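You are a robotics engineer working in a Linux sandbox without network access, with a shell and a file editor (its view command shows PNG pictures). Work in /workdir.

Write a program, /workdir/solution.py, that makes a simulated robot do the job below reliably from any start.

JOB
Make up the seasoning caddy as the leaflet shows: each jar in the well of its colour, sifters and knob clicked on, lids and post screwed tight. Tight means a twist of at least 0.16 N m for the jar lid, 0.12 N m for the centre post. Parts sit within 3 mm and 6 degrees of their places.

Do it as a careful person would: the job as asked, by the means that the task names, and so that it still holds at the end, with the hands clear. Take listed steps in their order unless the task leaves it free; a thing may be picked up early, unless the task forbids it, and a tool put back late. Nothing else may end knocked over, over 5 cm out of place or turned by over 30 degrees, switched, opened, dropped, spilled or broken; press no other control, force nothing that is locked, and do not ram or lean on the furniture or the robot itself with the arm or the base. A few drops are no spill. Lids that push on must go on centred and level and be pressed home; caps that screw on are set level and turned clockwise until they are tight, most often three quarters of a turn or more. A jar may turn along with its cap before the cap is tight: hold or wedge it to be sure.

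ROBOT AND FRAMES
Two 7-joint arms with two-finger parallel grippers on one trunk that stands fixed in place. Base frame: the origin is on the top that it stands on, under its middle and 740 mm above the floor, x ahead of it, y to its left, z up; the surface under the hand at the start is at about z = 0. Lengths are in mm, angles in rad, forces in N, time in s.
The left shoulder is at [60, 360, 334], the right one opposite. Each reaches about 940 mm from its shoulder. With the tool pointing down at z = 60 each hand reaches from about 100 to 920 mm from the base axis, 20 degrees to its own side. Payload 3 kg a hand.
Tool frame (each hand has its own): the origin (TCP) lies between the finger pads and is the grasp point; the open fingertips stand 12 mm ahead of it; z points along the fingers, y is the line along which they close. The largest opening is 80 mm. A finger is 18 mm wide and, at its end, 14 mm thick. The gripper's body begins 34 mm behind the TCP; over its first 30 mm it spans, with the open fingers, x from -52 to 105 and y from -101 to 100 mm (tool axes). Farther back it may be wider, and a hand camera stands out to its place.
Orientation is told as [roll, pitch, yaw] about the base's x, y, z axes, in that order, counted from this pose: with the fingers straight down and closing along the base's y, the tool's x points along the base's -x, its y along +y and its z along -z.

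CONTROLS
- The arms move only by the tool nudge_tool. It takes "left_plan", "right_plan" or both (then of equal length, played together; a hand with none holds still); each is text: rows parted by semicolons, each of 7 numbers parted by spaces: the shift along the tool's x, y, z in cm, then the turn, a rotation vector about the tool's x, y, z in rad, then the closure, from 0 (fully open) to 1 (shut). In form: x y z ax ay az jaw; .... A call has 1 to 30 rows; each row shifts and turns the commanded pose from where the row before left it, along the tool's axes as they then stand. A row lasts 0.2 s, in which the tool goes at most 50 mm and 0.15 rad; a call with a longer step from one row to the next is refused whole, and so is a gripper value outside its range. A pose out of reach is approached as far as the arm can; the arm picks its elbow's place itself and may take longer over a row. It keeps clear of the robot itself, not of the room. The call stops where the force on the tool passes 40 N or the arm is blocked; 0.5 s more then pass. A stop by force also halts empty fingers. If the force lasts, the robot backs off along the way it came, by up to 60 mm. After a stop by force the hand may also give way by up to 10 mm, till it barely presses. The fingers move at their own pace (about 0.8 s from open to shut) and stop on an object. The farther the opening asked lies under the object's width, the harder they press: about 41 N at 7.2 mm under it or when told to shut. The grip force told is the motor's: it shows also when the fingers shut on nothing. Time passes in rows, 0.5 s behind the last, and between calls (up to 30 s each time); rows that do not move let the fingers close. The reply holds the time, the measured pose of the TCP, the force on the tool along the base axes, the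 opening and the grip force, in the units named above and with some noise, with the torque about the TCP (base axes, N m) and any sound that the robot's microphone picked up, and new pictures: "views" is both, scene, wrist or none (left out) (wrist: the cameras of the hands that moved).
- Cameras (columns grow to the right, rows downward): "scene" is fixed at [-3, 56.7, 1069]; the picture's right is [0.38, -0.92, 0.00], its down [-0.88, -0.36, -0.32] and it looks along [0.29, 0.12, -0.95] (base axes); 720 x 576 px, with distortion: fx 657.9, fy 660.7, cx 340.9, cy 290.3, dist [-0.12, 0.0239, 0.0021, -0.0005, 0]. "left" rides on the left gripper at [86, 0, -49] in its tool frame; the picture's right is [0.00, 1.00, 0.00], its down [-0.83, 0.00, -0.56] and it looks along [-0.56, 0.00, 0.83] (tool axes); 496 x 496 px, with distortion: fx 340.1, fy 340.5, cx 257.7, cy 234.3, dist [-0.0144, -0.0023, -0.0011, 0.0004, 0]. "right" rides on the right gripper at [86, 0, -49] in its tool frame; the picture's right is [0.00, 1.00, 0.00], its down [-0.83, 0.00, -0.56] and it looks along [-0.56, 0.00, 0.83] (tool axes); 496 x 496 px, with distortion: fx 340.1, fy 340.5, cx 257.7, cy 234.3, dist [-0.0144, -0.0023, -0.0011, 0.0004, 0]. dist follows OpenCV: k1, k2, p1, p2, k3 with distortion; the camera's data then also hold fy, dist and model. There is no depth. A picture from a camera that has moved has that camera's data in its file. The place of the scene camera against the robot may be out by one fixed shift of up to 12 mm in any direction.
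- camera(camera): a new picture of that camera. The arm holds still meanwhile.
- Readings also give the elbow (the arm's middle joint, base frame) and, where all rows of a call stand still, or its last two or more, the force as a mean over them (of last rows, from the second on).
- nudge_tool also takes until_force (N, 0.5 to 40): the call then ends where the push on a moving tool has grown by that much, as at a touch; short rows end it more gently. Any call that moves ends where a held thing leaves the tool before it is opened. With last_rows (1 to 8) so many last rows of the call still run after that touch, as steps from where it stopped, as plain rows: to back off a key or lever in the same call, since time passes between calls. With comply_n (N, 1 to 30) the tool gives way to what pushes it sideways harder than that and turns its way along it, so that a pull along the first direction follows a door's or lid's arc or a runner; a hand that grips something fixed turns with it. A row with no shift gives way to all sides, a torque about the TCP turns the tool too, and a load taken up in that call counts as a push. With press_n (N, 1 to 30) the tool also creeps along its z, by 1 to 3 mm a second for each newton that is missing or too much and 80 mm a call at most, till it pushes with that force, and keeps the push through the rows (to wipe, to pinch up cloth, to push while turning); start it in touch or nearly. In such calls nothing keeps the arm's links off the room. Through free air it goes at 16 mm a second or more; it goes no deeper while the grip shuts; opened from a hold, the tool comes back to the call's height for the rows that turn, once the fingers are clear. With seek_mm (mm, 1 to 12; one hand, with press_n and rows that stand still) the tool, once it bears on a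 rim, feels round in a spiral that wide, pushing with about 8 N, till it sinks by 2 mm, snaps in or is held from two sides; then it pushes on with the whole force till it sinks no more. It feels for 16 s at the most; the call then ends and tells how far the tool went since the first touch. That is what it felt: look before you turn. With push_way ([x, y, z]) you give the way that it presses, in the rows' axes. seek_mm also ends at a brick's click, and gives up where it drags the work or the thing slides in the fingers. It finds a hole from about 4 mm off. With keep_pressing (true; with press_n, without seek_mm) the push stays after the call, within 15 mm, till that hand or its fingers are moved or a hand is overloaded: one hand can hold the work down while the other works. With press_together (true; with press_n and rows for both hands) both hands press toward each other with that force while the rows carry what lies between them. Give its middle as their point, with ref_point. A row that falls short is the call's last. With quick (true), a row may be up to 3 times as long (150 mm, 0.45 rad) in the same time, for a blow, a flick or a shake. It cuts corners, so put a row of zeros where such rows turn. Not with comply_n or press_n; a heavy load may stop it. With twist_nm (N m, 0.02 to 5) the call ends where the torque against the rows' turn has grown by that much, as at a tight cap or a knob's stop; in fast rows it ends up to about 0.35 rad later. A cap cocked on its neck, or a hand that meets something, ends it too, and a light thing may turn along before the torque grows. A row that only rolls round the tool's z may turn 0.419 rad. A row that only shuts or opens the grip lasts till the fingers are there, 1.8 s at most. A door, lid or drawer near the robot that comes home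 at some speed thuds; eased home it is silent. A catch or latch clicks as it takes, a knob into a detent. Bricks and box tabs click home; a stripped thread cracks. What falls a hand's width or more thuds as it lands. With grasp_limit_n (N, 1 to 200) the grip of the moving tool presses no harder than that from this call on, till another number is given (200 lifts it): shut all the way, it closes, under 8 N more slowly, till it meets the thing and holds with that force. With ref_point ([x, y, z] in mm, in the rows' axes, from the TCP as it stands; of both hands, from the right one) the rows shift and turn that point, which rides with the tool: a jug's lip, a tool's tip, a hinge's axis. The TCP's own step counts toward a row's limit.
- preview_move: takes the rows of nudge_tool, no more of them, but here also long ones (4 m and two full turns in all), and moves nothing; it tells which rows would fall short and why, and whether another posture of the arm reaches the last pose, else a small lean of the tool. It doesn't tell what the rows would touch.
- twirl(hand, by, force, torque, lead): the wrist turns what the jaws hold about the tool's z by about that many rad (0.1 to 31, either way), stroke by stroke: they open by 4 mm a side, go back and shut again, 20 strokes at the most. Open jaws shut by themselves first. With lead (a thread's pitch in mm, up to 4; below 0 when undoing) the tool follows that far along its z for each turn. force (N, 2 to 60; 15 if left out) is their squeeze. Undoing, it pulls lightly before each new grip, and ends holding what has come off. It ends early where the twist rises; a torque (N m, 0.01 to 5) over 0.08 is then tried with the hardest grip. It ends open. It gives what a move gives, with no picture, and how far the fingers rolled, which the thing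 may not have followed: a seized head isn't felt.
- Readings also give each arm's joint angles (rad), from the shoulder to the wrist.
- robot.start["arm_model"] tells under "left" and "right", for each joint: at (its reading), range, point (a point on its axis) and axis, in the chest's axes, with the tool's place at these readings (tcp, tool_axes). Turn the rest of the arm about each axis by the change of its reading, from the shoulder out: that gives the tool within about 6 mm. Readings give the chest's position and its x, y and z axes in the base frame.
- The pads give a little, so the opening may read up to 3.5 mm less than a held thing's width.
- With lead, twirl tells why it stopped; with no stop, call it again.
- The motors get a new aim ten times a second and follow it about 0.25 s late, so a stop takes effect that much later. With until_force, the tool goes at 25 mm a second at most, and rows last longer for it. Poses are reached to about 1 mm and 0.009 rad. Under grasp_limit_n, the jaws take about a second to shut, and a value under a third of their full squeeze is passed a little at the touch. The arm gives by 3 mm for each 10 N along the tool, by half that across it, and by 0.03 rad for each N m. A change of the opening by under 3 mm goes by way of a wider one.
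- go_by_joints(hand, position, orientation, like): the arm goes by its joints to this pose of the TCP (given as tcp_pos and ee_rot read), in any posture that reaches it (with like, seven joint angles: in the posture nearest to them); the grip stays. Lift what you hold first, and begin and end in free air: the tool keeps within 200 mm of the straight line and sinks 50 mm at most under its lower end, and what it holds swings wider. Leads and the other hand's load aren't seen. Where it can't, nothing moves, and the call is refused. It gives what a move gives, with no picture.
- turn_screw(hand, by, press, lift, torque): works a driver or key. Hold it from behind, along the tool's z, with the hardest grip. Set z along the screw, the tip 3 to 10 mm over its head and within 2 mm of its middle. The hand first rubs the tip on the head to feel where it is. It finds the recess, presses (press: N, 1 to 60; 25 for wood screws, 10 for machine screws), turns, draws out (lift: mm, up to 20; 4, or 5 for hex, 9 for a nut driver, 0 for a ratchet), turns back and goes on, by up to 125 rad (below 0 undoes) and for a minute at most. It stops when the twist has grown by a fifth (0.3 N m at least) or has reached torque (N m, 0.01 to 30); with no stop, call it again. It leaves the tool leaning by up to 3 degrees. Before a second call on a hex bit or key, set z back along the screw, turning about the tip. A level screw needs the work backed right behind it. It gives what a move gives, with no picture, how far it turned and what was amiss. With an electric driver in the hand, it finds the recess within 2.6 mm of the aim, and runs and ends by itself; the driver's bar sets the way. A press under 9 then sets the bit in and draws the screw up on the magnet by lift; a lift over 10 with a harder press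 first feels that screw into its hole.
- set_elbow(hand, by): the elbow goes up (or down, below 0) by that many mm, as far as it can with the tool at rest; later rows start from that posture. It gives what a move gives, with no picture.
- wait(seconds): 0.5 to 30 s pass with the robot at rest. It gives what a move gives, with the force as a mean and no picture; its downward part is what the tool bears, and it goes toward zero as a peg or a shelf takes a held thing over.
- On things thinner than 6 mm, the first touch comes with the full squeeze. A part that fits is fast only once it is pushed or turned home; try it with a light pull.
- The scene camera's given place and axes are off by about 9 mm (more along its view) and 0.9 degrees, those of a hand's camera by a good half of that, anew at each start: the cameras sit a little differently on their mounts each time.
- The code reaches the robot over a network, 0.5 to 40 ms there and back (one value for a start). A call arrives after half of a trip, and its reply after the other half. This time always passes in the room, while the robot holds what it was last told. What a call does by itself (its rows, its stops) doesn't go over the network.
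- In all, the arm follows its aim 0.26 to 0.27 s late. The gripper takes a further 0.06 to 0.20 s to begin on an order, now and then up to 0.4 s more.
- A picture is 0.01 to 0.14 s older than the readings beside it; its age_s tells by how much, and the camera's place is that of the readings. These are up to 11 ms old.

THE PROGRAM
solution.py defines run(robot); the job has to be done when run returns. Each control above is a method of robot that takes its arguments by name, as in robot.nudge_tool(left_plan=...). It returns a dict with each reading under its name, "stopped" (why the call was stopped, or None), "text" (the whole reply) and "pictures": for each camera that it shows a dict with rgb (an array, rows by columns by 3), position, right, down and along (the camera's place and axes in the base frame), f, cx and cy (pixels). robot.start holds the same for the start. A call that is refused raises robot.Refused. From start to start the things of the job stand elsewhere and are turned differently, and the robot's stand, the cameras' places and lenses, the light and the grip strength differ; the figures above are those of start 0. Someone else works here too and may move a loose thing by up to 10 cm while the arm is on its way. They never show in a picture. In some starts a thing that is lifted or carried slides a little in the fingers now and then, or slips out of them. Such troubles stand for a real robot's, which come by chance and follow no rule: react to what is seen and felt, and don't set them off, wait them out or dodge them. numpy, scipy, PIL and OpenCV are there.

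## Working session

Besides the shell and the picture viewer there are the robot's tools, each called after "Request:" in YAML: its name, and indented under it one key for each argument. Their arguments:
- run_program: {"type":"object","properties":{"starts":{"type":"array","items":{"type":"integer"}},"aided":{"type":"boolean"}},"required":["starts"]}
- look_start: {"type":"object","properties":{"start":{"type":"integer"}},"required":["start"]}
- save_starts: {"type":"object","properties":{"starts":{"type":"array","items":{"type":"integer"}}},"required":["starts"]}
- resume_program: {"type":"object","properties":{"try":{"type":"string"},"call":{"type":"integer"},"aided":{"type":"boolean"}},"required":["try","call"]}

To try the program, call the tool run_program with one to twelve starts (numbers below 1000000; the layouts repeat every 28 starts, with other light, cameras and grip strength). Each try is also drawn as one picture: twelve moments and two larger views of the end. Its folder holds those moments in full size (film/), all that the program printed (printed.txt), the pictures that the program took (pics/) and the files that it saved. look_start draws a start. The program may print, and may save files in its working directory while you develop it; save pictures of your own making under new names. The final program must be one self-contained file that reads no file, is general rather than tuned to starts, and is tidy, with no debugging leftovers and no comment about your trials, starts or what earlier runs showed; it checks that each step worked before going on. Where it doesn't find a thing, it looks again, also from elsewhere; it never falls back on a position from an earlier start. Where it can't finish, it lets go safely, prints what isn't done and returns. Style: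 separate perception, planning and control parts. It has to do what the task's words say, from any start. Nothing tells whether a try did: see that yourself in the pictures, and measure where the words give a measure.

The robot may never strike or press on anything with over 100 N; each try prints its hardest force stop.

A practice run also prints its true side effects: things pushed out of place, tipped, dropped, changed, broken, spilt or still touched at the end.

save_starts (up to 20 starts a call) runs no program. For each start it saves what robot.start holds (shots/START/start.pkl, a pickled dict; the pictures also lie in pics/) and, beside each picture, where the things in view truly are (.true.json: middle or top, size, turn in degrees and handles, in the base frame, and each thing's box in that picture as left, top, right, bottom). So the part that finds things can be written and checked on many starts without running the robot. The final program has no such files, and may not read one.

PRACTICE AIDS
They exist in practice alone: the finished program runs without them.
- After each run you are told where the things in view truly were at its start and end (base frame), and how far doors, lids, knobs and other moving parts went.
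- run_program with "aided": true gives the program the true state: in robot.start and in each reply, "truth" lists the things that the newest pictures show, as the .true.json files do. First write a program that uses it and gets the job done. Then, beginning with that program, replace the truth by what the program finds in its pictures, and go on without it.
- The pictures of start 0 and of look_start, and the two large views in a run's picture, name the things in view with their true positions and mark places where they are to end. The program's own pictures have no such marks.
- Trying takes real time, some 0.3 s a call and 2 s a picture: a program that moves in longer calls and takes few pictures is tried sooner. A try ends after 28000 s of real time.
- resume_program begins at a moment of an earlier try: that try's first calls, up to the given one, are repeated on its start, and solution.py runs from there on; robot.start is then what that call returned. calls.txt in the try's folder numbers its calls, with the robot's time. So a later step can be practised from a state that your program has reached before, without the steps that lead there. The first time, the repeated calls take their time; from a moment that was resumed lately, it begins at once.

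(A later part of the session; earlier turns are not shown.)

```bash
cd /workdir; cat src/s4b_plan.py
```

```text
# ======================================================================================================
# Planning: grasps, and which part goes where next
# ======================================================================================================

WIDTH = {"jar": 43.6, "sifter": 38.0, "lid": 46.0, "post": 21.3, "knob": 37.2}          # between the pads
OPENING = {kind: width + 15 for kind, width in WIDTH.items()}
GRASP_HEIGHTS = {"jar": (70, 50, 30), "sifter": (14,), "lid": (15,), "post": (112, 80, 45), "knob": (19,)}
APPROACH, HOVER = 55.0, 42.0                # the hand comes from so far along its fingers; a load from so high
UPRIGHT_REACH = (312.0, 755.0)              # from a shoulder's axis, where the hand works well pointing down


class Grasp(NamedTuple):
    """A way to hold a part across its y axis: the TCP's height over its foot, the hand's tilt from its axis."""
    height: float
    tilt: float

    @property
    def tool(self):
        return shift(UP * self.height) @ rot_y(self.tilt) @ TOOL_DOWN


@lru_cache
def grasps_of(name, style):
    """The grasps of a part that leave it clear of the gripper's body.

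    Styles: "fitting" for its seat; "wide" and "low" to stand it up; "across" to leave it lying; "foot" if it
    is upside down.  Only a jar goes to its seat in a tilted hand.
    """
    shape, heights = SHAPES[name], GRASP_HEIGHTS[name.split()[-1]]
    heights, tilts = {
        "fitting": (heights[:1], np.arange(-2, 3) * 0.2 if shape.square else [0.0]),
        "wide": (heights[:1], np.arange(-5, 6) * 0.2),
        "low": (heights, np.arange(-8, 9) * 0.15),
        "across": (heights, [way * (np.pi / 2 + 0.3 * step) for way in (1, -1) for step in range(-3, 4)]),
        "foot": ([shape.height - heights[0]], np.pi + np.arange(-5, 6) * 0.2)}[style]
    grasps = [Grasp(*pair) for pair in product(heights, tilts)]
    return [grasp for grasp in grasps if place(inverse(grasp.tool), shape.cloud)[:, 2].min() > -31]


def fingertips(tools, opening):
    return place(tools, grid([-9, 9], np.array([-12, 0, 0, 12]) + np.array([-1, -1, 1, 1]) * opening / 2, [12]))


def clear_of_floor(tools, part):
    """Tool poses lifted until the open fingertips stay above what the part lies on."""
    lowest = fingertips(tools, OPENING[part.kind])[..., 2].min(-1)
    return shift(np.maximum(0, max(part.cloud()[:, 2].min(), 0) + 1 - lowest)[..., None] * UP) @ tools


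def straight(tool, offset, steps=4):
    """Tool poses along a shift given in base axes."""
    return shift(np.linspace(0, 1, steps + 1)[1:, None] * offset) @ tool


def beyond_reach(points, hands=HANDS):
    """By how much places lie outside the rings in which the hands work pointing down, or too near an arm's foot."""
    radii = {hand: length(points[..., :2] - SHOULDER[hand][:2]) for hand in HANDS}
    outside = np.min([np.maximum(UPRIGHT_REACH[0] - radii[h], radii[h] - UPRIGHT_REACH[1]) for h in hands], 0)
    return np.maximum(0, np.maximum(outside, 205 - np.minimum(*radii.values())))


@dataclass(eq=False)
class Hold:
    """One hand at a part that rests somewhere."""
    hand: str
    grasp: Grasp
    pose: np.ndarray            # the part's, turned by its symmetry to suit the grasp
    tool: np.ndarray
    joints: np.ndarray
    approach: np.ndarray        # the posture drawn back along the fingers
    exit: list                  # the shifts that take the part out of its place
    hover: np.ndarray           # the posture at their end
    cost: float

    def cost_after(self, other):
        return self.cost + 0.2 * abs(self.joints - other.joints).max()


@dataclass(eq=False)
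class Move:
    """A part to pick up, and where it is to go: a seat, a spot on the table, or (with no puts) the other hand."""
    part: Part
    pick: Hold
    puts: list = ()             # the holds that would do at the goal, the best first
    seat: Seat = None

    @property
    def cost(self):
        return self.pick.cost + sum(put.cost_after(self.pick) for put in self.puts[:1])


def cheapest(options):
    return min(options, key=lambda option: option.cost, default=None)


def paired(part, picks, puts, seat=None):
    moves = [Move(part, pick, sorted((put for put in puts if put.grasp == pick.grasp),
                                     key=lambda put: put.cost_after(pick)), seat) for pick in picks]
    return [move for move in moves if move.puts]


def way_out(room, joints, tool, part, cramped):
    """The shifts that free a gripped part, and the posture at their end; a cramped one may first go aside."""
    rise = HOVER * UP
    asides = place(rot_z(np.arange(8) * TURN / 8), np.array([[55, 0, BOARD + 2]]))[:, 0] if cramped else []
    for shifts in [[rise]] + [[aside, rise] for aside in sorted(asides, key=lambda aside: aside @ tool[:3, 2])]:
        motions = np.eye(4)[None]
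        for offset in shifts:
            motions = np.concatenate([motions, straight(motions[-1], offset)])
        gaps = room.gap(carry_balls(motions, part.balls()))
        if gaps.min() > min(gaps[0] - 3, 0):
            path = room.free_path(joints, motions[1:] @ tool, WIDTH[part.kind])
            if len(path) == len(motions) - 1:
                return shifts, path[-1]
    return None


class Planner:
    """Chooses holds and moves for one arm at a time; the other one waits in its rest posture."""

    def __init__(self, scene, joints_of):
        self.scene, self.joints_of = scene, joints_of
        self.rest = dict.fromkeys(HANDS)
        self.barred = {hand: [] for hand in HANDS}      # postures that have not worked out

    def room(self, hand, without=(), other_joints=None):
        other_joints = self.rest[other_hand(hand)] if other_joints is None else other_joints
        return Room(hand, self.scene.points(without), self.scene.walls, other_joints, self.barred[hand])

    def holds(self, hand, part, grasps, without, near=None, each=2, cramped=False):
        """The best ways, `each` for every grasp, in which a hand can be at a part and take it away.

        A cramped jar may be met askew; the pads then square it up.
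        """
        if length(part.middle - SHOULDER[hand]) > 1020:
            return []
        room, opening = self.room(hand, without), OPENING[part.kind]
        if part.shape.square:
            ways = grid(np.arange(4) * TURN / 4, [0, 0.3, -0.3] if cramped else [0], range(len(grasps)))
        else:
            level_y = np.arctan2(part.pose[2, 1], part.pose[2, 0])
            ways = grid(level_y + np.arange(24) * TURN / 24, [0], range(len(grasps)))
        turns, skews, indices = ways[:, 0], ways[:, 1], ways[:, 2].astype(int)
        poses = part.pose @ rot_z(turns)
        exact = poses @ rot_z(skews) @ np.array([grasp.tool for grasp in grasps])[indices]
        tools = clear_of_floor(exact, part)
        lift = (tools - exact)[:, 2, 3]
        usable = np.flatnonzero((lift < (4.5 if part.kind == "sifter" else 8)) & (tools[:, 2, 2] < -0.35))
        gaps = room.hand_gap(tools[usable, None] @ shift(-UP * np.linspace(0, APPROACH, 4)[:, None]), opening).min(1)
        usable, gaps = usable[gaps > 1.5], gaps[gaps > 1.5]
        tips = fingertips(tools, opening)
        on_board = tips[..., 2] < self.scene.table.lookup(ndimage.maximum_filter(self.scene.floor, 3), tips)
        costs, postures = room.best_postures(tools[usable], near)
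        costs += np.maximum(0, 14 - gaps) / 4 + (6 * on_board.mean(1) + lift / 4 + 5 * (1 + tools[:, 2, 2])
                                                 + 8 * abs(tools[:, 2, 1]) + 10 * abs(skews))[usable]
        found = []
        for cost, joints, i in sorted(zip(costs, postures, usable), key=lambda option: option[0]):
            grasp, tool = grasps[indices[i]], tools[i]
            if np.isfinite(cost) and sum(hold.grasp == grasp for hold in found) < each and len(found) < 16:
                back = room.free_path(joints, straight(tool, -APPROACH * tool[:3, 2]), opening)
                out = len(back) == 4 and way_out(room, joints, tool, part, cramped)
                if out:
                    found.append(Hold(hand, grasp, poses[i], tool, joints, back[-1], *out, cost + len(out[0])))
        return found

    def picks(self, hand, part, style, ignoring=(), **manner):
        without = [other for other in self.scene.parts if part in other.stack()] + list(ignoring)
        return self.holds(hand, part, grasps_of(part.name, style), without, self.joints_of(hand), **manner)

    def seat_holds(self, hand, seat):
        return self.holds(hand, Part(seat.name, seat.pose), grasps_of(seat.name, "fitting"), seat.base.stack(), each=4)

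    def direct_moves(self, part, puts, ignoring=()):
        """The moves of a level part straight to a seat; `puts` maps a hand and a seat to its holds there."""
        moves = []
        for hand in HANDS if part.stands else ():
            seats = [seat for other, seat in puts if other == hand and seat.name == part.name]
            picks = self.picks(hand, part, "fitting", ignoring, each=3) if seats else []
            moves += [move for seat in seats for move in paired(part, picks, puts[hand, seat], seat)]
        return moves

    def spots(self, part, hand, room_needed, shunned):
        """Free spots, the handiest first, where a hand may leave a part."""
        spots, room = self.scene.free_spots([part])
        cost = (beyond_reach(spots, [hand]) / 60 + beyond_reach(spots) / 20 - np.minimum(room, 110) / 40
                + length(spots - part.middle) / 500 + np.maximum(0, spots[:, 0] - 450) / 100
                + np.maximum(0, 290 - length(spots - shunned[:, None])).sum(0) / 50)
        usable = (room > room_needed) & (beyond_reach(spots) < 30)
        chosen = []
        for spot in spots[usable][np.argsort(cost[usable])]:
            if len(chosen) < 14 and all(length(spot - other) > 90 for other in chosen):
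                chosen.append(spot)
        return chosen

    def table_holds(self, hand, part, grasps, useful=lambda there: True, lying=False, shunned=()):
        """Holds that leave a part on a free spot of the table, standing or lying, where it is of use."""
        for spot in self.spots(part, hand, 95 if lying else 56, np.array([self.scene.caddy.middle, *shunned])):
            poses = shift(spot) @ rot_z(np.arange(3 if part.shape.square else 1) * np.pi / 6)
            if lying:
                laid = shift(UP * part.shape.half_width) @ rot_y(np.pi / 2) @ shift(-UP * part.shape.height / 2)
                poses = shift(spot) @ rot_z(np.arange(8) * TURN / 8) @ laid
            found = []
            for there in (Part(part.name, pose) for pose in poses):
                holds = self.holds(hand, there, grasps, [part])
                found += holds if holds and useful(there) else []
            if found:
                return found
        return []

    def relocation(self, part, useful=lambda there: True, shunned=()):
        """A move that stands an ill-placed part on a useful spot, or is a first step to that."""
        if part.pose[2, 2] < -0.5:
            return cheapest([Move(part, pick) for hand in HANDS for pick in self.picks(hand, part, "foot")])

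        def can_be_stood_up(there):
            return any(self.picks(hand, there, "wide", [part]) for hand in HANDS)

        lies = part.kind in ("jar", "post") and bool(lean(part.pose) > 0.8)
        for style, cramped in [("wide", False), ("low", True)] + [("across", True)] * lies:
            moves, lying = [], style == "across"
            for hand in HANDS:
                picks = self.picks(hand, part, style, cramped=cramped)
                if picks:
                    puts = self.table_holds(hand, part, sorted({pick.grasp for pick in picks}),
                                            can_be_stood_up if lying else useful, lying, shunned)
                    moves += paired(part, picks, puts)
            if moves:
                return cheapest(moves)
        return None

    def clearance(self, part):
        """A move that takes away a loose neighbour which keeps the hands from a part."""
        near = [other for other in self.scene.parts if other is not part and not other.base
                and other.kind != "caddy" and length(other.middle - part.middle) < 200]
        styles = ("foot",) if part.pose[2, 2] < -0.5 else ("low", "across")

        def ways(ignoring):
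            return sum(len(self.picks(*way, ignoring, cramped=True)) for way in product(HANDS, [part], styles))

        as_it_is = ways(())
        for blockers in [[other] for other in near] + [near]:
            if ways(blockers) > as_it_is:
                moves = filter(None, (self.relocation(other, shunned=[part.middle]) for other in blockers))
                return cheapest(moves)
        return None

    def next_move(self, puts):
        """The best move of a loose part towards one of these seats, or None."""
        names = {seat.name for _, seat in puts}
        parts = [part for part in self.scene.parts if part.name in names and not part.base]
        move = cheapest([move for part in parts for move in self.direct_moves(part, puts)])
        for part in parts:
            move = move or self.relocation(part, partial(self.direct_moves, puts=puts, ignoring=[part]))
        for part in parts:
            move = move or self.clearance(part)
        return move

    def handover(self, giver, name, grasp):
        """Where the other hand can take a part that is held by its foot: the postures of giver and taker."""
        taker, opening = other_hand(giver), OPENING[name.split()[-1]]
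        x, y, z, yaw, roll = grid([330, 420, 510], [-80, 0, 80], [400, 470], [-0.6, 0, 0.6], np.arange(8) * TURN / 8).T
        poses = shift(np.c_[x, y, z]) @ rot_z(yaw) @ rot_x(np.sign(SHOULDER[giver][1]) * np.pi / 2) @ rot_z(roll)
        tools = {giver: poses @ grasp, taker: poses @ rot_z(np.pi / 2) @ grasps_of(name, "fitting")[0].tool}
        rooms = {hand: Room(hand, self.scene.points(), self.scene.walls, None, self.barred[hand]) for hand in HANDS}
        costs, joints = zip(*[rooms[hand].best_postures(tools[hand]) for hand in (giver, taker)])
        for i in np.argsort(sum(costs))[:40]:
            tool, beside_giver = tools[taker][i], self.room(taker, (), joints[0][i])
            path = rooms[taker].free_path(joints[1][i], straight(tool, -90 * tool[:3, 2]), opening)
            if np.isfinite(sum(costs)[i]) and len(path) == 4 and beside_giver.arm_gap(path[-1]) > 0:
                return joints[0][i], path[-1]
        raise Trouble(f"the hands cannot meet to turn the {name} over")

    def free_turn(self, hand, seat, way, most):
        """How far the hand can turn about a seat's axis from where it is, clockwise if `way` is -1."""
        room, joints = self.room(hand, seat.base.stack()), self.joints_of(hand)
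        tools = about(seat.pose[:3, 3], rot_z(way * np.arange(0.1, most + 0.15, 0.1))) @ room.arm.tool(joints)
        return max(0.1 * len(room.free_path(joints, tools, OPENING[seat.name])) - 0.1, 0)

    def caddy_shifts(self):
        """Straight shifts of the caddy through free room that bring its middle within reach, and no shift."""
        scene, centre = self.scene, self.scene.caddy.pose[:2, 3]
        things = np.r_[scene.points([part for part in scene.parts if scene.caddy in part.stack()]), STAND]
        tree = cKDTree(np.r_[things[things[:, 2] < 120], scene.table.cells[scene.floor.ravel() > 0]][:, :2])
        shifts = grid(np.arange(-120, 121, 8), np.arange(-120, 121, 8))
        gaps = tree.query(centre + np.linspace(0, 1, 6)[:, None, None] * shifts)[0] - scene.caddy.shape.half_width
        free = gaps.min(0) > min(gaps[0, 0] - 1, 8)
        cost = beyond_reach(centre + shifts) + length(shifts) / 5 + np.maximum(0, 20 - gaps[-1]) / 2
        return [np.zeros(3)] + [np.r_[offset, 0] for offset in shifts[free][np.argsort(cost[free])[:7:3]]]

    def caddy_move(self, seats):
        """A way to turn and shift the caddy, by a jar without a lid, so that more of these seats come in reach.

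        Returns the jar, the hold on it and the motions (base frame) to go through, or None.
        """
        caddy, places = self.scene.caddy, np.array([seat.pose[:3, 3] for seat in seats])
        places = np.r_[places, [caddy.pose[:3, 3]] * 2]
        carried = [part for part in self.scene.parts if caddy in part.stack()]
        lidded = [part.stack()[-2] for part in carried if part.kind == "lid"]

        def worth(motions):
            beyond = beyond_reach(place(motions, places))
            return (beyond == 0).sum(-1) - np.minimum(beyond, 150).sum(-1) / 400

        ways = []
        for offset, way in product(self.caddy_shifts(), (1, -1)):
            turns = about(caddy.pose[:3, 3] + offset, rot_z(way * np.arange(0.1, 3.5, 0.1))) @ shift(offset)
            motions = np.concatenate([straight(np.eye(4), offset, int(length(offset) / 10) + 1), turns])
            ways.append((motions, worth(motions) - np.arange(len(motions)) / 100))
        best, option = worth(np.eye(4)) - 0.05, None
        for hand, jar in product(HANDS, [part for part in carried if part.kind == "jar" and part not in lidded]):
            room = self.room(hand, carried)
            for hold, (motions, values) in product(self.picks(hand, jar, "fitting", each=4), ways):
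                values = values - hold.cost / 30
                if values.max() > best:
                    path = room.free_path(hold.joints, motions[:values.argmax() + 1] @ hold.tool, OPENING["jar"])
                    for end in np.argsort(-values[:len(path)])[:4]:
                        tool = motions[end] @ hold.tool
                        away = room.free_path(path[end], straight(tool, -APPROACH * tool[:3, 2]), OPENING["jar"])
                        if values[end] > best and len(away) == 4:
                            best, option = values[end], (jar, hold, motions[:end + 1])
        return option
```

```bash
cd /workdir; cat src/s2d_parts.py src/s2e_scene.py
```

```text
# ======================================================================================================
# Perception: finding the parts
# ======================================================================================================

ANY_WAY = np.diag([5, 5, 4, 0.15, 0.15, 0.15])
SLIDING = np.diag([4, 4, 0.1, 0, 0, 0.1])
FROM_AFAR, FROM_CLOSE = (4, 3, 3, 2, 2), (10, 7, 5, 3, 2, 2)     # pixels within which edges are sought


def resting_ways(name):
    """The turns in which a loose part may lie, in groups that look alike."""
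    kind = name.split()[-1]
    ways = [rot_z(np.arange(3 if SHAPES[name].square else 1) * np.pi / 6)]
    if kind in ("jar", "post"):
        ways.append(rot_z(np.arange(20) * TURN / 20) @ rot_y(np.pi / 2))
    return ways


def likely_places(name, sights, cells, expected):
    """Where in a plan of cells (rows, columns, xy) the colours of a part show; clear and near places first."""
    material, heights = {"sifter": ("white", [12]), "lid": ("black", [20]), "knob": ("brown", [18]),
                         "post": ("brown", [16, 70]), "caddy": ("purple", [20])}.get(
        name, (name.split()[0], [25, 52]))
    peaks = []
    for height in heights:
        points = np.dstack([cells, np.full(cells.shape[:2], height)]).reshape(-1, 3)
        total, seen = np.zeros((2, len(points)))
        for view, depth in sights:
            values, shown = sample(view, depth, place(inverse(view.pose), points), evidence(view, material))
            total += (1 + values) * shown
            seen += shown
        plan = ndimage.gaussian_filter((total / (seen + 0.5)).reshape(cells.shape[:2]), 1.0)
        best = (plan == ndimage.maximum_filter(plan, 9)) & (plan > 0.55)
        peaks += zip(plan[best], cells[best])
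    places = []
    for _, cell in sorted(peaks, key=lambda peak: length(peak[1] - expected[:2]) / 700 - peak[0]):
        if all(length(cell - other) > 22 for other in places):
            places.append(cell)
    return places


def in_sight(point, sights, most):
    """The nearest of the sights that show a point."""
    seen = [place(inverse(view.pose), point[None]) for view, _ in sights]
    order = sorted(range(len(sights)), key=lambda index: length(seen[index][0]))
    return [sights[i] for i in order if sights[i][0].shows(seen[i] * 0.85, sights[i][1])[1][0]][:most]


def search_pose(name, starts, sights, floors, rng):
    """The pose of a loose part, near one of the starts, that its colours support best."""
    shape = SHAPES[name]
    centre = shift(UP * shape.height / 2)

    def drop(poses):
        lowest = (poses[:, 2, :3] @ (shape.cloud[::2] - centre[:3, 3]).T).min(1) + poses[:, 2, 3]
        return shift((np.clip(lowest, min(floors), max(floors)) - lowest)[:, None] * UP) @ poses

    def score(poses):
        return colour_score(shape, poses @ inverse(centre), sights)[0]

    rocking = 0.04 if name == "post" else 0.1
    return climb(score, drop(starts @ centre), [5, 5, 4, rocking, rocking, 0.15], rng, drop)[0] @ inverse(centre)


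def grade(part, sights, spread, reaches):
    """Fits a part to its edges.  Returns how well edges and colours bear it out: above 0 it is there."""
    support = fit_edges({part: sights}, {part: spread}, reaches=reaches)[part]
    (score,), (area,) = colour_score(part.shape, part.pose[None], sights)
    return support + 0.6 * score / (area + 300) - 0.7


def face_up(part):
    """Of the directions (base axes) in which a part's flat faces look, the one that is nearest to up."""
    axes = part.pose[:3, :3].T if part.shape.square else part.pose[:3, 2:3].T
    return max(np.r_[axes, -axes], key=lambda axis: axis[2])


def levelled(part, floor, ray):
    """The pose of a part laid flat on a floor; its middle moves along a ray."""
    flat = about(part.middle, turned_onto(face_up(part), UP)) @ part.pose
    return shift(ray * (floor - place(flat, part.shape.cloud)[:, 2].min()) / ray[2]) @ flat


def shows_socket(middle, sights):
    """Whether a dark hole shows in the top of a knob, which then lies on its head."""
    depths = []
    for view, _ in sights[:3]:
        seen = place(inverse(view.pose), middle[None] + UP * SHAPES["knob"].height / 2)
        (pixel,), scale = view.pixels(seen)[0], view.focal[0] / seen[0, 2]
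        size = 2 * int(8 * scale) + 1
        patch = np.log(cv2.getRectSubPix(view.rgb, (3 * size, 3 * size), pixel.tolist()).mean(2) + 8)
        patch = ndimage.gaussian_filter(patch, max(0.8 * scale, 0.5))
        inner = slice(5 * size // 4, -(5 * size // 4))
        depths.append(ndimage.black_tophat(patch, size)[inner, inner].max())
    return np.median(depths) > 0.7


def settle(part, floors, reaches):
    """Fits a loose part to its sights, flat on one of the floors unless it clearly leans.  Returns its grade.

    The round knob hardly shows a lean, so at a board's edge it is never taken to be level.
    """
    free = Part(part.name, part.pose)
    value = grade(free, part.sights, ANY_WAY, reaches)
    if part.kind == "knob" and shows_socket(free.middle, part.sights) != (free.pose[2, 2] < 0):
        free.pose = about(free.middle, rot_x(np.pi)) @ free.pose
        value = grade(free, part.sights, ANY_WAY, reaches)
    slant, fits = np.arccos(min(face_up(free)[2], 1)), []
    must_be_flat = slant < (0.6 if part.kind == "knob" else 0.2) if len(floors) == 1 else slant < 0.07
    if not must_be_flat or part.kind == "knob" and len(floors) > 1:
        fits.append((value - 0.06, free.pose))
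    for floor in floors if slant < 0.6 and (part.kind != "knob" or len(floors) == 1) else []:
        level = Part(part.name, levelled(free, floor, free.middle - part.sights[0][0].pose[:3, 3]))
        fits.append((grade(level, part.sights, SLIDING, reaches[-4:]), level.pose))
    value, part.pose = max(fits, key=lambda fit: fit[0])
    return value


def identify(name, spot, sights, floors, rng):
    """The best fit of a loose part of this name near a spot: its grade and the part."""
    sights, fits = in_sight(np.r_[spot, 25], sights, 6), [(-np.inf, None)]
    for turns in resting_ways(name) if sights else []:
        along = np.arange(-48, 49, 16) if name == "post" and len(turns) > 1 else [0]
        aside = np.arange(-24, 25, 8) if name.endswith("jar") else [-8, 0, 8]
        starts = (turns[:, None] @ shift(grid([0], [0], along) - UP * SHAPES[name].height / 2)).reshape(-1, 4, 4)
        starts = shift(grid(aside, aside, [0]) + [*spot, 0])[:, None] @ starts
        part = Part(name, search_pose(name, starts.reshape(-1, 4, 4), sights, floors, rng), sights)
        near = length(sights[0][0].pose[:3, 3] - part.middle) < 300
        fits.append((settle(part, floors, FROM_CLOSE if near else FROM_AFAR), part))
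    return max(fits, key=lambda fit: fit[0])


def search_caddy(starts, members, sights, rng):
    """The caddy's pose that the colours support best; `members` pairs shapes with their poses in its frame."""
    def score(poses):
        return sum(colour_score(shape, poses @ offset, sights)[0] for shape, offset in members)

    rough = np.concatenate([score(chunk) for chunk in np.array_split(starts, len(starts) // 500 + 1)])
    return climb(score, starts[np.argsort(-rough)[:12]], [6, 6, 0, 0, 0, 0.1], rng, rounds=7)[0]


# ======================================================================================================
# Perception: all that is known of the scene
# ======================================================================================================

NEAR_WALLS = np.array([700.0, 540.0, -1300.0])      # back, left, right: counted as walls till more table is seen
IN_FINGERS = np.diag([2.5, 0.3, 2.5, 0.015, 0.08, 0.015])


class Scene:
    """The table, the parts and the other things on it."""

    def __init__(self, robot_balls, rng):
        self.rng, self.table, self.parts = rng, TableMap(), []
        taken = (robot_balls[:, :2] + robot_balls[:, 3:]).max(0) + 20
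        self.walls = self.near_walls = np.r_[np.maximum(NEAR_WALLS[:2], taken), NEAR_WALLS[2]]
        self.floor = self.table.heights()
        self.leaflets = self.clutter = np.zeros((0, 3))

    @property
    def caddy(self):
        return next((part for part in self.parts if part.name == "caddy"), None)

    def lacking(self, name):
        return NEEDED[name] - sum(part.name == name for part in self.parts)

    def loose(self, name):
        return [part for part in self.parts if part.name == name and not part.base]

    def open_seats(self, kind):
        return [seat for seat in seats_for(kind, self.parts)
                if not any(part.name == seat.name and part.base is seat.base for part in self.parts)]

    def points(self, without=()):
        """Points on everything that stands on the table."""
        return np.concatenate([self.leaflets, self.clutter] + [p.cloud() for p in self.parts if p not in without])

    def sights(self, views, without=()):
        balls = np.concatenate([np.zeros((0, 4))] + [part.balls() for part in self.parts if part not in without])
        return [(view, view.depth_with(balls)) for view in views]

    def floors_near(self, point):
        """The heights on which a loose part may stand about here."""
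        if length(point[:2] - self.caddy.pose[:2, 3]) < self.caddy.shape.half_width:
            return [CADDY_TOP]
        return np.unique(self.table.lookup(self.floor, point[:2] + grid([-32, 0, 32], [-32, 0, 32])))

    def free_spots(self, without=()):
        """Middles of level, empty patches of the table, and how far the nearest thing is from each."""
        (back, left, right), cells, patch = self.table.extent(), self.table.cells[:, :2], np.ones((11, 11))
        seen = ndimage.binary_erosion(ndimage.binary_closing(self.table.floors() >= 0, patch), patch)
        level = ndimage.minimum_filter(self.floor, 11) == ndimage.maximum_filter(self.floor, 11)
        inside = ((cells > [100, right + 100]) & (cells < [back - 130, left - 130])).all(1)
        spots = np.c_[cells, self.floor.ravel()][(seen & level).ravel() & inside]
        return spots, cKDTree(np.r_[self.points(without), STAND][:, :2]).query(spots[:, :2])[0]

    def move(self, part, pose):
        """Gives a part a new pose; what is mounted on it goes along."""
        motion = pose @ inverse(part.pose)
        for other in self.parts:
            if part in other.stack():
                other.pose = motion @ other.pose

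    def map_table(self, views):
        """Takes the cameras' colour casts, the table's plan and its walls from these views."""
        for cached in (colour_features, background, evidence, floor_shares):
            cached.cache_clear()
        for camera in {view.camera for view in views}:
            camera.cast = colour_cast([view for view in views if view.camera is camera])
        self.table = TableMap()
        for view in views:
            self.table.add(view, view.fixed_depth)
        self.walls = np.r_[np.maximum(self.near_walls[:2], self.table.extent()[:2]), NEAR_WALLS[2]]
        self.floor = self.table.heights()

    def map_leaflets(self, views):
        poses = find_leaflets(views, self.table.extent(), self.rng)
        self.leaflets = np.concatenate([np.zeros((0, 3))] + [leaflet_points(pose) for pose in poses])
        for view in views:
            view.fixed_depth = view.depth_with(balls_at(self.leaflets, 8))

    def map_clutter(self, views):
        self.clutter = find_clutter(self.sights(views), self.table.extent())
        self._clear_clutter(self.parts)

    def _clear_clutter(self, parts):
        """Forgets the clutter that these parts account for."""
        for part in parts:
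            self.clutter = self.clutter[cKDTree(part.cloud()[:, :2]).query(self.clutter[:, :2])[0] > 24]

    def _cells(self, around, reach):
        back, left, right = self.table.extent()
        low, high = np.array([-60, right]), np.array([back, left])
        if around is not None:
            low, high = np.maximum(low, around[:2] - reach), np.minimum(high, around[:2] + reach)
        xs, ys = (np.arange(first, max(last, first + 12), 6) for first, last in zip(low, high))
        return grid(xs, ys).reshape(len(xs), -1, 2)

    def find_caddy(self, views):
        """Looks for the caddy anywhere in these views; tells whether it is there."""
        sights, best = self.sights(views), (0.0, None)
        for spot in likely_places("caddy", sights, self._cells(None, 0), np.array([300, 0]))[:8]:
            starts = shift(np.r_[spot, 0]) @ rot_z(np.arange(36) * TURN / 36) @ inverse(well_pose("purple"))
            starts[:, 2, 3], near = 0, in_sight(np.r_[spot, 25], sights, 6)
            caddy = Part("caddy", search_caddy(starts, [(SHAPES["caddy"], np.eye(4))], near, self.rng), near)
            best = max(best, (grade(caddy, near, SLIDING, FROM_AFAR), caddy), key=lambda fit: fit[0])
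        self.parts += [best[1]] if best[1] else []
        return best[1] is not None

    def refind_caddy(self, views, reach):
        """Looks for the caddy, with its jars, within `reach` of its last place; tells whether it is there."""
        caddy = self.caddy
        jars = [part for part in self.parts if part.base is caddy and part.kind == "jar"]
        members = [(part.shape, inverse(caddy.pose) @ part.pose) for part in [caddy] + jars]
        steps = np.arange(-reach, reach + 1, 12)
        x, y, yaw = grid(steps, steps, np.linspace(-1, 1, 7) * reach / 200).T
        sights = self.sights(views, [part for part in self.parts if caddy in part.stack()])
        self.move(caddy, search_caddy(shift(np.c_[x, y, 0 * x]) @ caddy.pose @ rot_z(yaw), members, sights, self.rng))
        caddy.sights = self.sights(views, [caddy])
        fitted = Part("caddy", caddy.pose)
        value = grade(fitted, caddy.sights, SLIDING, FROM_CLOSE)
        self.move(caddy, fitted.pose)
        return value > 0

    def find(self, name, views, around=None, reach=0.0):
        """Looks for the lacking loose parts of a name, anywhere or within `reach` of a place.

        The farther from the caddy something lies, the better it has to match to count as a part of its kit.
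        """
        sights, fits, lacking = self.sights(views), [], self.lacking(name)
        expected = self.caddy.middle if around is None else around
        for spot in likely_places(name, sights, self._cells(around, reach), expected)[:lacking + 9]:
            if sum(value > 0.5 for value, _ in fits) >= lacking:
                break
            value, part = identify(name, spot, sights, self.floors_near(spot), self.rng)
            if part and not under_stand(part.middle) and not any(overlap(part, p) for p in self.parts):
                value -= max(0, length(part.middle - self.caddy.middle) - 620) / 400
                rivals = [fit for fit in fits if overlap(part, fit[1])]
                if all(value > fit[0] for fit in rivals):
                    fits = [fit for fit in fits if fit not in rivals] + [(value, part)]
        found = [part for value, part in sorted(fits, key=lambda fit: -fit[0])[:lacking] if value > 0.15]
        self.parts += found
        self._clear_clutter(found)
        return found

    def confirm(self, part, view):
        """Whether a close view shows a part about where it is believed to be; if so it refines the pose."""
        sights = self.sights([view], part.stack()[:-1] or [part])
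        trial, fixed = Part(part.name, part.pose, sights), part.base or part is self.caddy
        if fixed:
            value = grade(trial, sights, SLIDING, FROM_CLOSE)
        else:
            value = settle(trial, self.floors_near(part.middle), FROM_CLOSE)
        if value < 0:
            return False
        if part.sights and length(trial.middle - part.middle) < (1.5 if fixed else 5):
            trial.sights = sights + part.sights[:3]
            if fixed:
                grade(trial, trial.sights, SLIDING, FROM_AFAR)
            else:
                settle(trial, self.floors_near(part.middle), FROM_AFAR)
        part.sights = trial.sights
        self.move(part, trial.pose)
        return True

    def calibrate(self, views, cameras):
        """Refines how the cameras sit, together with the places of the level parts."""
        parts = [part for part in self.parts if part.stands and part.kind in ("caddy", "sifter", "lid")]
        for part in parts:
            part.sights = in_sight(part.middle, self.sights(views, [part]), 8)
        for _ in range(2):
            fit_edges({part: part.sights for part in parts}, {part: SLIDING for part in parts}, cameras)
        for part in self.parts:
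            if part is not self.caddy:
                part.sights = in_sight(part.middle, self.sights(views, [part]), 5) or part.sights
                settle(part, self.floors_near(part.middle), FROM_AFAR)


def overlap(part, other):
    """Whether two fits claim the same room."""
    return other.shape.contains(place(inverse(other.pose), part.cloud()), 2).mean() > 0.1 or (
        length(part.middle - other.middle) < 20)


def held_pose(name, pose, view, tool):
    """Where a view shows a part that was last held at this pose; both poses are in the tool frame.

    If it isn't clearly there, it may have slid down between the pads or swung round them.
    """
    axes, fits = np.kron(np.eye(2), tool[:3, :3]), []
    down = unit(-tool[2, :3] * [1, 0, 1])
    for slide, swing in product(np.arange(0, SHAPES[name].height / 3 + 4, 5), (0, 0.25, -0.25)):
        part = Part(name, tool @ rot_y(swing) @ shift(slide * down) @ pose)
        value = grade(part, [(view, view.fixed_depth)], axes @ IN_FINGERS, FROM_CLOSE)
        fits.append((value - 0.08 * bool(fits), inverse(tool) @ part.pose))
        if fits[0][0] > 0.45:
            break
    return max(fits, key=lambda fit: fit[0])[1]
```

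```bash
cd /workdir; cat dev/tail.py dev/hooks.py dev/dry.py dryall.sh lg.sh dev/ed.py dev/lib.py; git status --short | head
```

```text
# ---------------------------------------------------------------- development only
import pickle, time, traceback, os, sys
np.set_printoptions(precision=1, suppress=True, linewidth=200)
CFG = {}
exec(open('/workdir/dev/cfg.py').read(), CFG)
_LOG, _REC, _CHECK, _TRUTH, _N = open('log.txt', 'w'), [], [], {}, [0]
_NAME = {'paprika jar': 'red jar', 'turmeric jar': 'yellow jar', 'oregano jar': 'green jar', 'garlic jar': 'purple jar',
         'pepper jar': 'blue jar', 'sifter': 'sifter', 'jar lid': 'lid', 'centre post': 'post', 'carrying knob': 'knob',
         'caddy base': 'caddy'}
_LAST = {'truth': [], 'job': None, 'time': 0}
def log(*a):
    print(*a, file=_LOG, flush=True)
def vs_truth(name, pose):
    mid = place(pose, UP[None] * SHAPES[name].height / 2)[0]
    c = [t for t in _LAST['truth'] if _NAME.get(t['name']) == name]
    if not c:
        return ''
    t = min(c, key=lambda t: length(mid - t['centre']))
    return f"err {mid - t['centre']} tilt {np.degrees(lean(pose)):.0f}:{t['tilt']}"
_call0 = Rig._call
def _call(self, control, **k):
    t = time.process_time() - _LAST.get('cpu', 0)
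    try:
        r = _call0(self, control, **k)
    except Trouble as e:
        _N[0] += 1
        log(f'  #{_N[0]} {control} {e}'[:300], np.round(k.get('like', 0), 2).tolist())
        _REC.append((control, k, None))
        raise
    _N[0] += 1
    _LAST['cpu'] = time.process_time()
    if 'truth' in r:
        _LAST['truth'] = r['truth']
    _REC.append((control, k, {**r, 'pictures': {h: {a: b for a, b in p.items() if a != 'rgb'} for h, p in (r.get('pictures') or {}).items()}}))
    h = k.get('hand') or k.get('camera') or ('left' if 'left_plan' in k else 'right')
    if control == 'camera':
        log(f'  #{_N[0]} camera {h} cpu {t:.1f}')
    else:
        s = self.state
        opt = {a: b for a, b in k.items() if a not in ('left_plan', 'right_plan', 'hand', 'position', 'orientation', 'like')}
        rows = k.get(h + '_plan', '').count(';') + 1 if control == 'nudge_tool' else ''
        extra = [l.replace('the force on the tool ', 'force ').replace(' by as much as was asked', '')[:90] for l in r['text'].split('\n') if not l.startswith(('time', 'left_', 'right_', 'chest', 'pictures', 'truth', 'head pan', 'stops so far')) and 'joints allow' not in l and l.strip()]
        log(f"  #{_N[0]} {s['time']} {control[:5]}{rows} {h[0]} {opt or ''} p={s[h + '_tcp_pos']} e={np.round(s[h + '_ee_rot'], 2).tolist()} F={s[h + '_contact_force']} T={s[h + '_torque']} op={s[h + '_opening']} cpu {t:.1f}", *extra)
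    return r
Rig._call = _call
def _wrap(cls, name, before=None, after=None):
    f = getattr(cls, name) if cls else globals()[name]
    def g(*a, **k):
        if before:
            m = before(*a, **k)
            if m: log(m)
        r = f(*a, **k)
        if after:
            m = after(r, *a, **k)
            if m: log(m)
        return r
    setattr(cls, name, g) if cls else globals().__setitem__(name, g)
_grades = []
_wrap(None, 'grade', after=lambda r, *a, **k: _grades.append(round(float(r), 2)))
def _state(job):
    s = job.scene
    return dict(call=_N[0], parts=[(p.name, p.pose, s.parts.index(p.base) if p.base else None) for p in s.parts], leaflets=np.float32(s.leaflets),
                clutter=np.float32(s.clutter), walls=s.walls, near_walls=s.near_walls, cams={h: (c.mount, c.error, c.cast) for h, c in job.cameras.items()},
                parked=set(job.parked), rest=dict(job.planner.rest), jaw=dict(job.rig.jaw), joints={h: job.rig.joints(h) for h in HANDS})
def restore(job, st, sums):
    s = job.scene
    s.parts = [Part(n, p) for n, p, _ in st['parts']]
    for p, (_, _, b) in zip(s.parts, st['parts']):
        p.base = None if b is None else s.parts[b]
    s.leaflets, s.clutter, s.walls, s.near_walls = st['leaflets'], st['clutter'], st['walls'], st['near_walls']
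    s.table.sums = sums
    s.floor = s.table.heights()
    for h, c in job.cameras.items():
        c.mount, c.error, c.cast = st['cams'][h]
    job.parked, job.planner.rest, job.cruise = set(st['parked']), dict(st['rest']), CRUISE
def _check(job, kind):
    _CHECK.append(_state(job))
    return f'ADVANCE {kind} at call {_N[0]}'
_wrap(Job, 'advance', before=_check)
exec(open('/workdir/dev/hooks.py').read())
_run0 = run
_init0 = Job.__init__
def _init(self, robot):
    _LAST['job'] = self
    _init0(self, robot)
Job.__init__ = _init
def run(robot):
    _LAST['truth'] = robot.start.get('truth', [])
    start0 = robot.start
    if CFG.get('resume'):
        folder, call = CFG['resume']
        old = pickle.load(open(f'/workdir/runs/{folder}/rec.pkl', 'rb'))
        st = [c for c in old['check'] if c['call'] == call][-1]
        _N[0] = call
        robot.start = {**robot.start, 'pictures': pickle.load(open('/workdir/shots/0/start.pkl', 'rb'))['pictures']}
        def survey(job):
            restore(job, st, old['sums'])
            job.survey_views = []
        Job.survey = survey
    try:
        CFG['main'](globals(), robot) if CFG.get('main') else _run0(robot)
    except Exception:
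        traceback.print_exc(limit=-4, file=sys.stdout)
        traceback.print_exc(file=_LOG)
    finally:
        job = _LAST['job']
        _CHECK.append(_state(job))
        pickle.dump(dict(rec=_REC, check=_CHECK, sums=np.float32(job.scene.table.sums),
                         start={**start0, 'pictures': {h: {a: b for a, b in p.items() if a != 'rgb'} for h, p in (start0.get('pictures') or {}).items()}}), open('rec.pkl', 'wb'))
        _LOG.close()
        print('t', job.rig.state['time'], 'calls', _N[0], 'cpu', round(time.process_time()))
_wrap(Scene, 'confirm', before=lambda s, p, v: _grades.clear() or _LAST.__setitem__('before', p.middle),
      after=lambda r, s, p, v: f"CONFIRM {p.name} {r} grades {_grades} moved {p.middle - _LAST['before']} at {p.middle} {vs_truth(p.name, p.pose)}")
_wrap(None, 'held_pose', after=lambda r, name, pose, view, tool: f"HELD {name} grade {_grades[-1]} change {untwist(r @ inverse(pose)) * [1, 1, 1, 57, 57, 57]} given {vs_truth(name, tool @ pose)} seen {vs_truth(name, tool @ r)}")
_wrap(Scene, 'find', after=lambda r, s, name, *a: f"FIND {name} {[p.middle.round().tolist() for p in r]}")
_wrap(Job, 'carry_out', before=lambda j, m: f"MOVE {m.part.name} {m.pick.hand} from {m.part.middle} to {'seat' if m.seat else 'table' if m.put else 'hand'} {m.put and m.put.pose[:3, 3]} cost {m.cost:.1f}")
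_wrap(Job, 'recover', before=lambda j, t: f"RECOVER {t}")
_wrap(Fitter, 'lower', after=lambda r, *a: f"LOWERED to {r:.1f}")
_wrap(Scout, 'survey', after=lambda r, j: print('lacking', {n: j.scene.lacking(n) for n in NEEDED if j.scene.lacking(n)}))
# offline dry run of planner + job on dataset scenes, with an ideal fake robot
import dev.lib as L
from dev.rec import *
SC=pickle.load(open('/workdir/dev/scenes.pkl','rb'))
import traceback
class Fake:
    class Refused(Exception):pass
    def __init__(s,start):
        s.q={h:np.array(start[h+'_joint angles']) for h in HANDS};s.op={h:80. for h in HANDS};s.t=0;s.turned=0;s.calls=0;s.job=None
        s.start={**start,**s.reply()}
    def reply(s,**k):
        r={'stopped':None,'time':s.t}
        for h in HANDS:
            T=ARMS[h].tool(s.q[h]);r[h+'_tcp_pos']=T[:3,3];r[h+'_ee_rot']=angles_of(T);r[h+'_joint angles']=s.q[h];r[h+'_opening']=s.op[h]
        s.calls+=1
        return {**r,**k}
    def go_by_joints(s,hand,position,orientation,like):
        p=ARMS[hand].follow(np.array(like),[pose_from_reading(position,orientation)]*2)
        if len(p)<2:raise s.Refused('ik')
        s.t+=1+abs(p[-1]-s.q[hand]).max()*1.5;s.q[hand]=p[-1];return s.reply()
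    def wait(s,seconds):return s.reply()
    def nudge_tool(s,left_plan=None,right_plan=None,**k):
        h='left' if left_plan else 'right';rows=np.array([r.split() for r in (left_plan or right_plan).split(';')],float)
        assert len(rows)<=30
        for r in rows:
            assert length(r[:3])<=5 and length(r[3:6])<=(0.419 if length(r[3:5])<1e-3 and length(r[:3])<1e-2 else 0.15),r
            T=ARMS[h].tool(s.q[h])@twist(r[:6]*[10,10,10,1,1,1]);p=ARMS[h].follow(s.q[h],[T]*2)
            if len(p)<2:print('   !! nudge out of reach',h,T[:3,3]);return s.reply()
            s.q[h]=p[-1];s.t+=.2
            s.op[h]=80*(1-r[6]) if r[6]<1 else WIDTH[s.kind]
            if 'twist_nm' in k:
                s.turned+=length(r[3:6])
                if s.turned>(8 if s.kind=='lid' else 19):s.turned=0;return s.reply(stopped='twist')
        s.t+=.5
        return s.reply(heard='snap' if 'until_force' in k else None)
class Dummy:
    fixed_depth=None
    def __init__(s,T):s.pose=T
    def depth_with(s,b):return None
def dry(n,verbose=True,edit=None):
    start=pickle.load(open(f'/workdir/shots/{n}/start.pkl','rb'));R=Fake(start)
    Scout.view=lambda s,hand,picture=None:Dummy(s.rig.tool(hand)@s.cameras[hand].mount)
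    Scene.confirm=lambda s,p,v:True
    Scene.refind_caddy=lambda s,v,r:True
    L.held_pose=lambda name,pose,view,tool:pose
    def nosearch(s,name,around):raise RuntimeError('search '+name)
    Scout.search=nosearch
    job=Job(R);restore(job,*SC[n]);job.cruise=CRUISE
    for p in job.scene.parts:p.sights=[]
    if edit:edit(job)
    job.park('left');job.park('right');out=[]
    co,mc=job.carry_out,job.move_caddy
    def carry(m):
        R.kind=m.part.kind;t=time.process_time()
        tl=lambda h:'' if not h else f"{np.degrees(np.arccos(min(1,-h.tool[2,2]))):.0f}"
        (out.append if verbose or m.cost>9 or not m.seat else len)(f"{m.part.name.replace(' jar','')}{'*'*(len(m.pick.exit)-1)}:{m.pick.hand[0]}{tl(m.pick)}>{tl(m.put)}{'' if m.seat else '(table)' if m.put else '(hand)'}[{m.cost:.0f}]")
        co(m)
    def caddy(j,h,mo):
        R.kind='jar';e=untwist(inverse(job.scene.caddy.pose)@mo[-1]@job.scene.caddy.pose);out.append(f"CADDY {h.hand[0]} {length(e[:3]):.0f}mm {np.degrees(e[5]):.0f}deg");mc(j,h,mo)
    job.carry_out,job.move_caddy=carry,caddy
    t=time.process_time()
    try:
        for kind in STEPS:job.fit_all(kind)
    except Exception as e:
        traceback.print_exc(limit=-3) if not isinstance(e,Trouble) else print(e)
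    job.withdraw();print('==',n,' '.join(out),f'| sim {R.t:.0f} calls {R.calls} cpu {time.process_time()-t:.0f}');job.report()
    return job
if __name__=='__main__':
    L.PATIENCE=2
    for n in map(int,sys.argv[1:]):dry(n,False)
export OMP_NUM_THREADS=1 OPENBLAS_NUM_THREADS=1; cd /workdir; echo "$@" | tr ' ' '\n' | xargs -P2 -I{} sh -c 'python -m dev.dry {} > /tmp/dry{}.txt 2>&1'; for n in "$@"; do uniq /tmp/dry$n.txt | grep -v "made up\|given up"; done
#!/bin/sh
# lg.sh run from to : log lines between two call numbers
awk -v a=$2 -v b=$3 '{ if ($1 ~ /^#/) n=substr($1,2)+0; if (n>=a && n<=b) print }' /workdir/runs/$1/log.txt | sed 's/ head pan, tilt: [^]]*]//; s/ stops so far: [0-9]*, the hardest at [0-9]* N//; s/cpu 0\.[0-9]//; s/, /,/g; s/-0\.0\([],]\)/0\1/g; s/\([[,]\)0\.0\([],]\)/\10\2/g' | cut -c1-${4:-200}
def sub(f,a,b,n=1):
    f='/workdir/'+(f if '/' in f else 'src/'+f)
    s=open(f).read(); assert s.count(a)==n,(f,a,s.count(a)); open(f,'w').write(s.replace(a,b))
import sys,glob,pickle,os,time,json
_src=''.join(open(f).read() for f in sorted(glob.glob('/workdir/src/s*.py')))
open('/tmp/sol_mod.py','w').write(_src)
exec(compile(_src,'/tmp/sol_mod.py','exec'))
np.set_printoptions(precision=2,suppress=True,linewidth=170)
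def load(path):
    d=pickle.load(open(path,'rb'))
    for v in d['views']:
        p=v['pic']
        if 'png' in p:p['rgb']=cv2.imdecode(p.pop('png'),1)
    return d
def sheet(ims,out,cols=4,sc=1.0,labels=None):
    ims=[cv2.resize(np.ascontiguousarray(i[...,::-1]),None,fx=sc,fy=sc,interpolation=cv2.INTER_AREA if sc<1 else cv2.INTER_CUBIC) for i in ims]
    H=max(i.shape[0] for i in ims);W=max(i.shape[1] for i in ims);rows=(len(ims)+cols-1)//cols
    M=np.zeros((rows*H,cols*W,3),np.uint8)
    for k,i in enumerate(ims):
        if labels:cv2.putText(i,str(labels[k]),(4,14),0,0.45,(0,255,255),1)
        M[k//cols*H:k//cols*H+i.shape[0],k%cols*W:k%cols*W+i.shape[1]]=i
    cv2.imwrite(out,M,[1,90])bash: git: command not found
```

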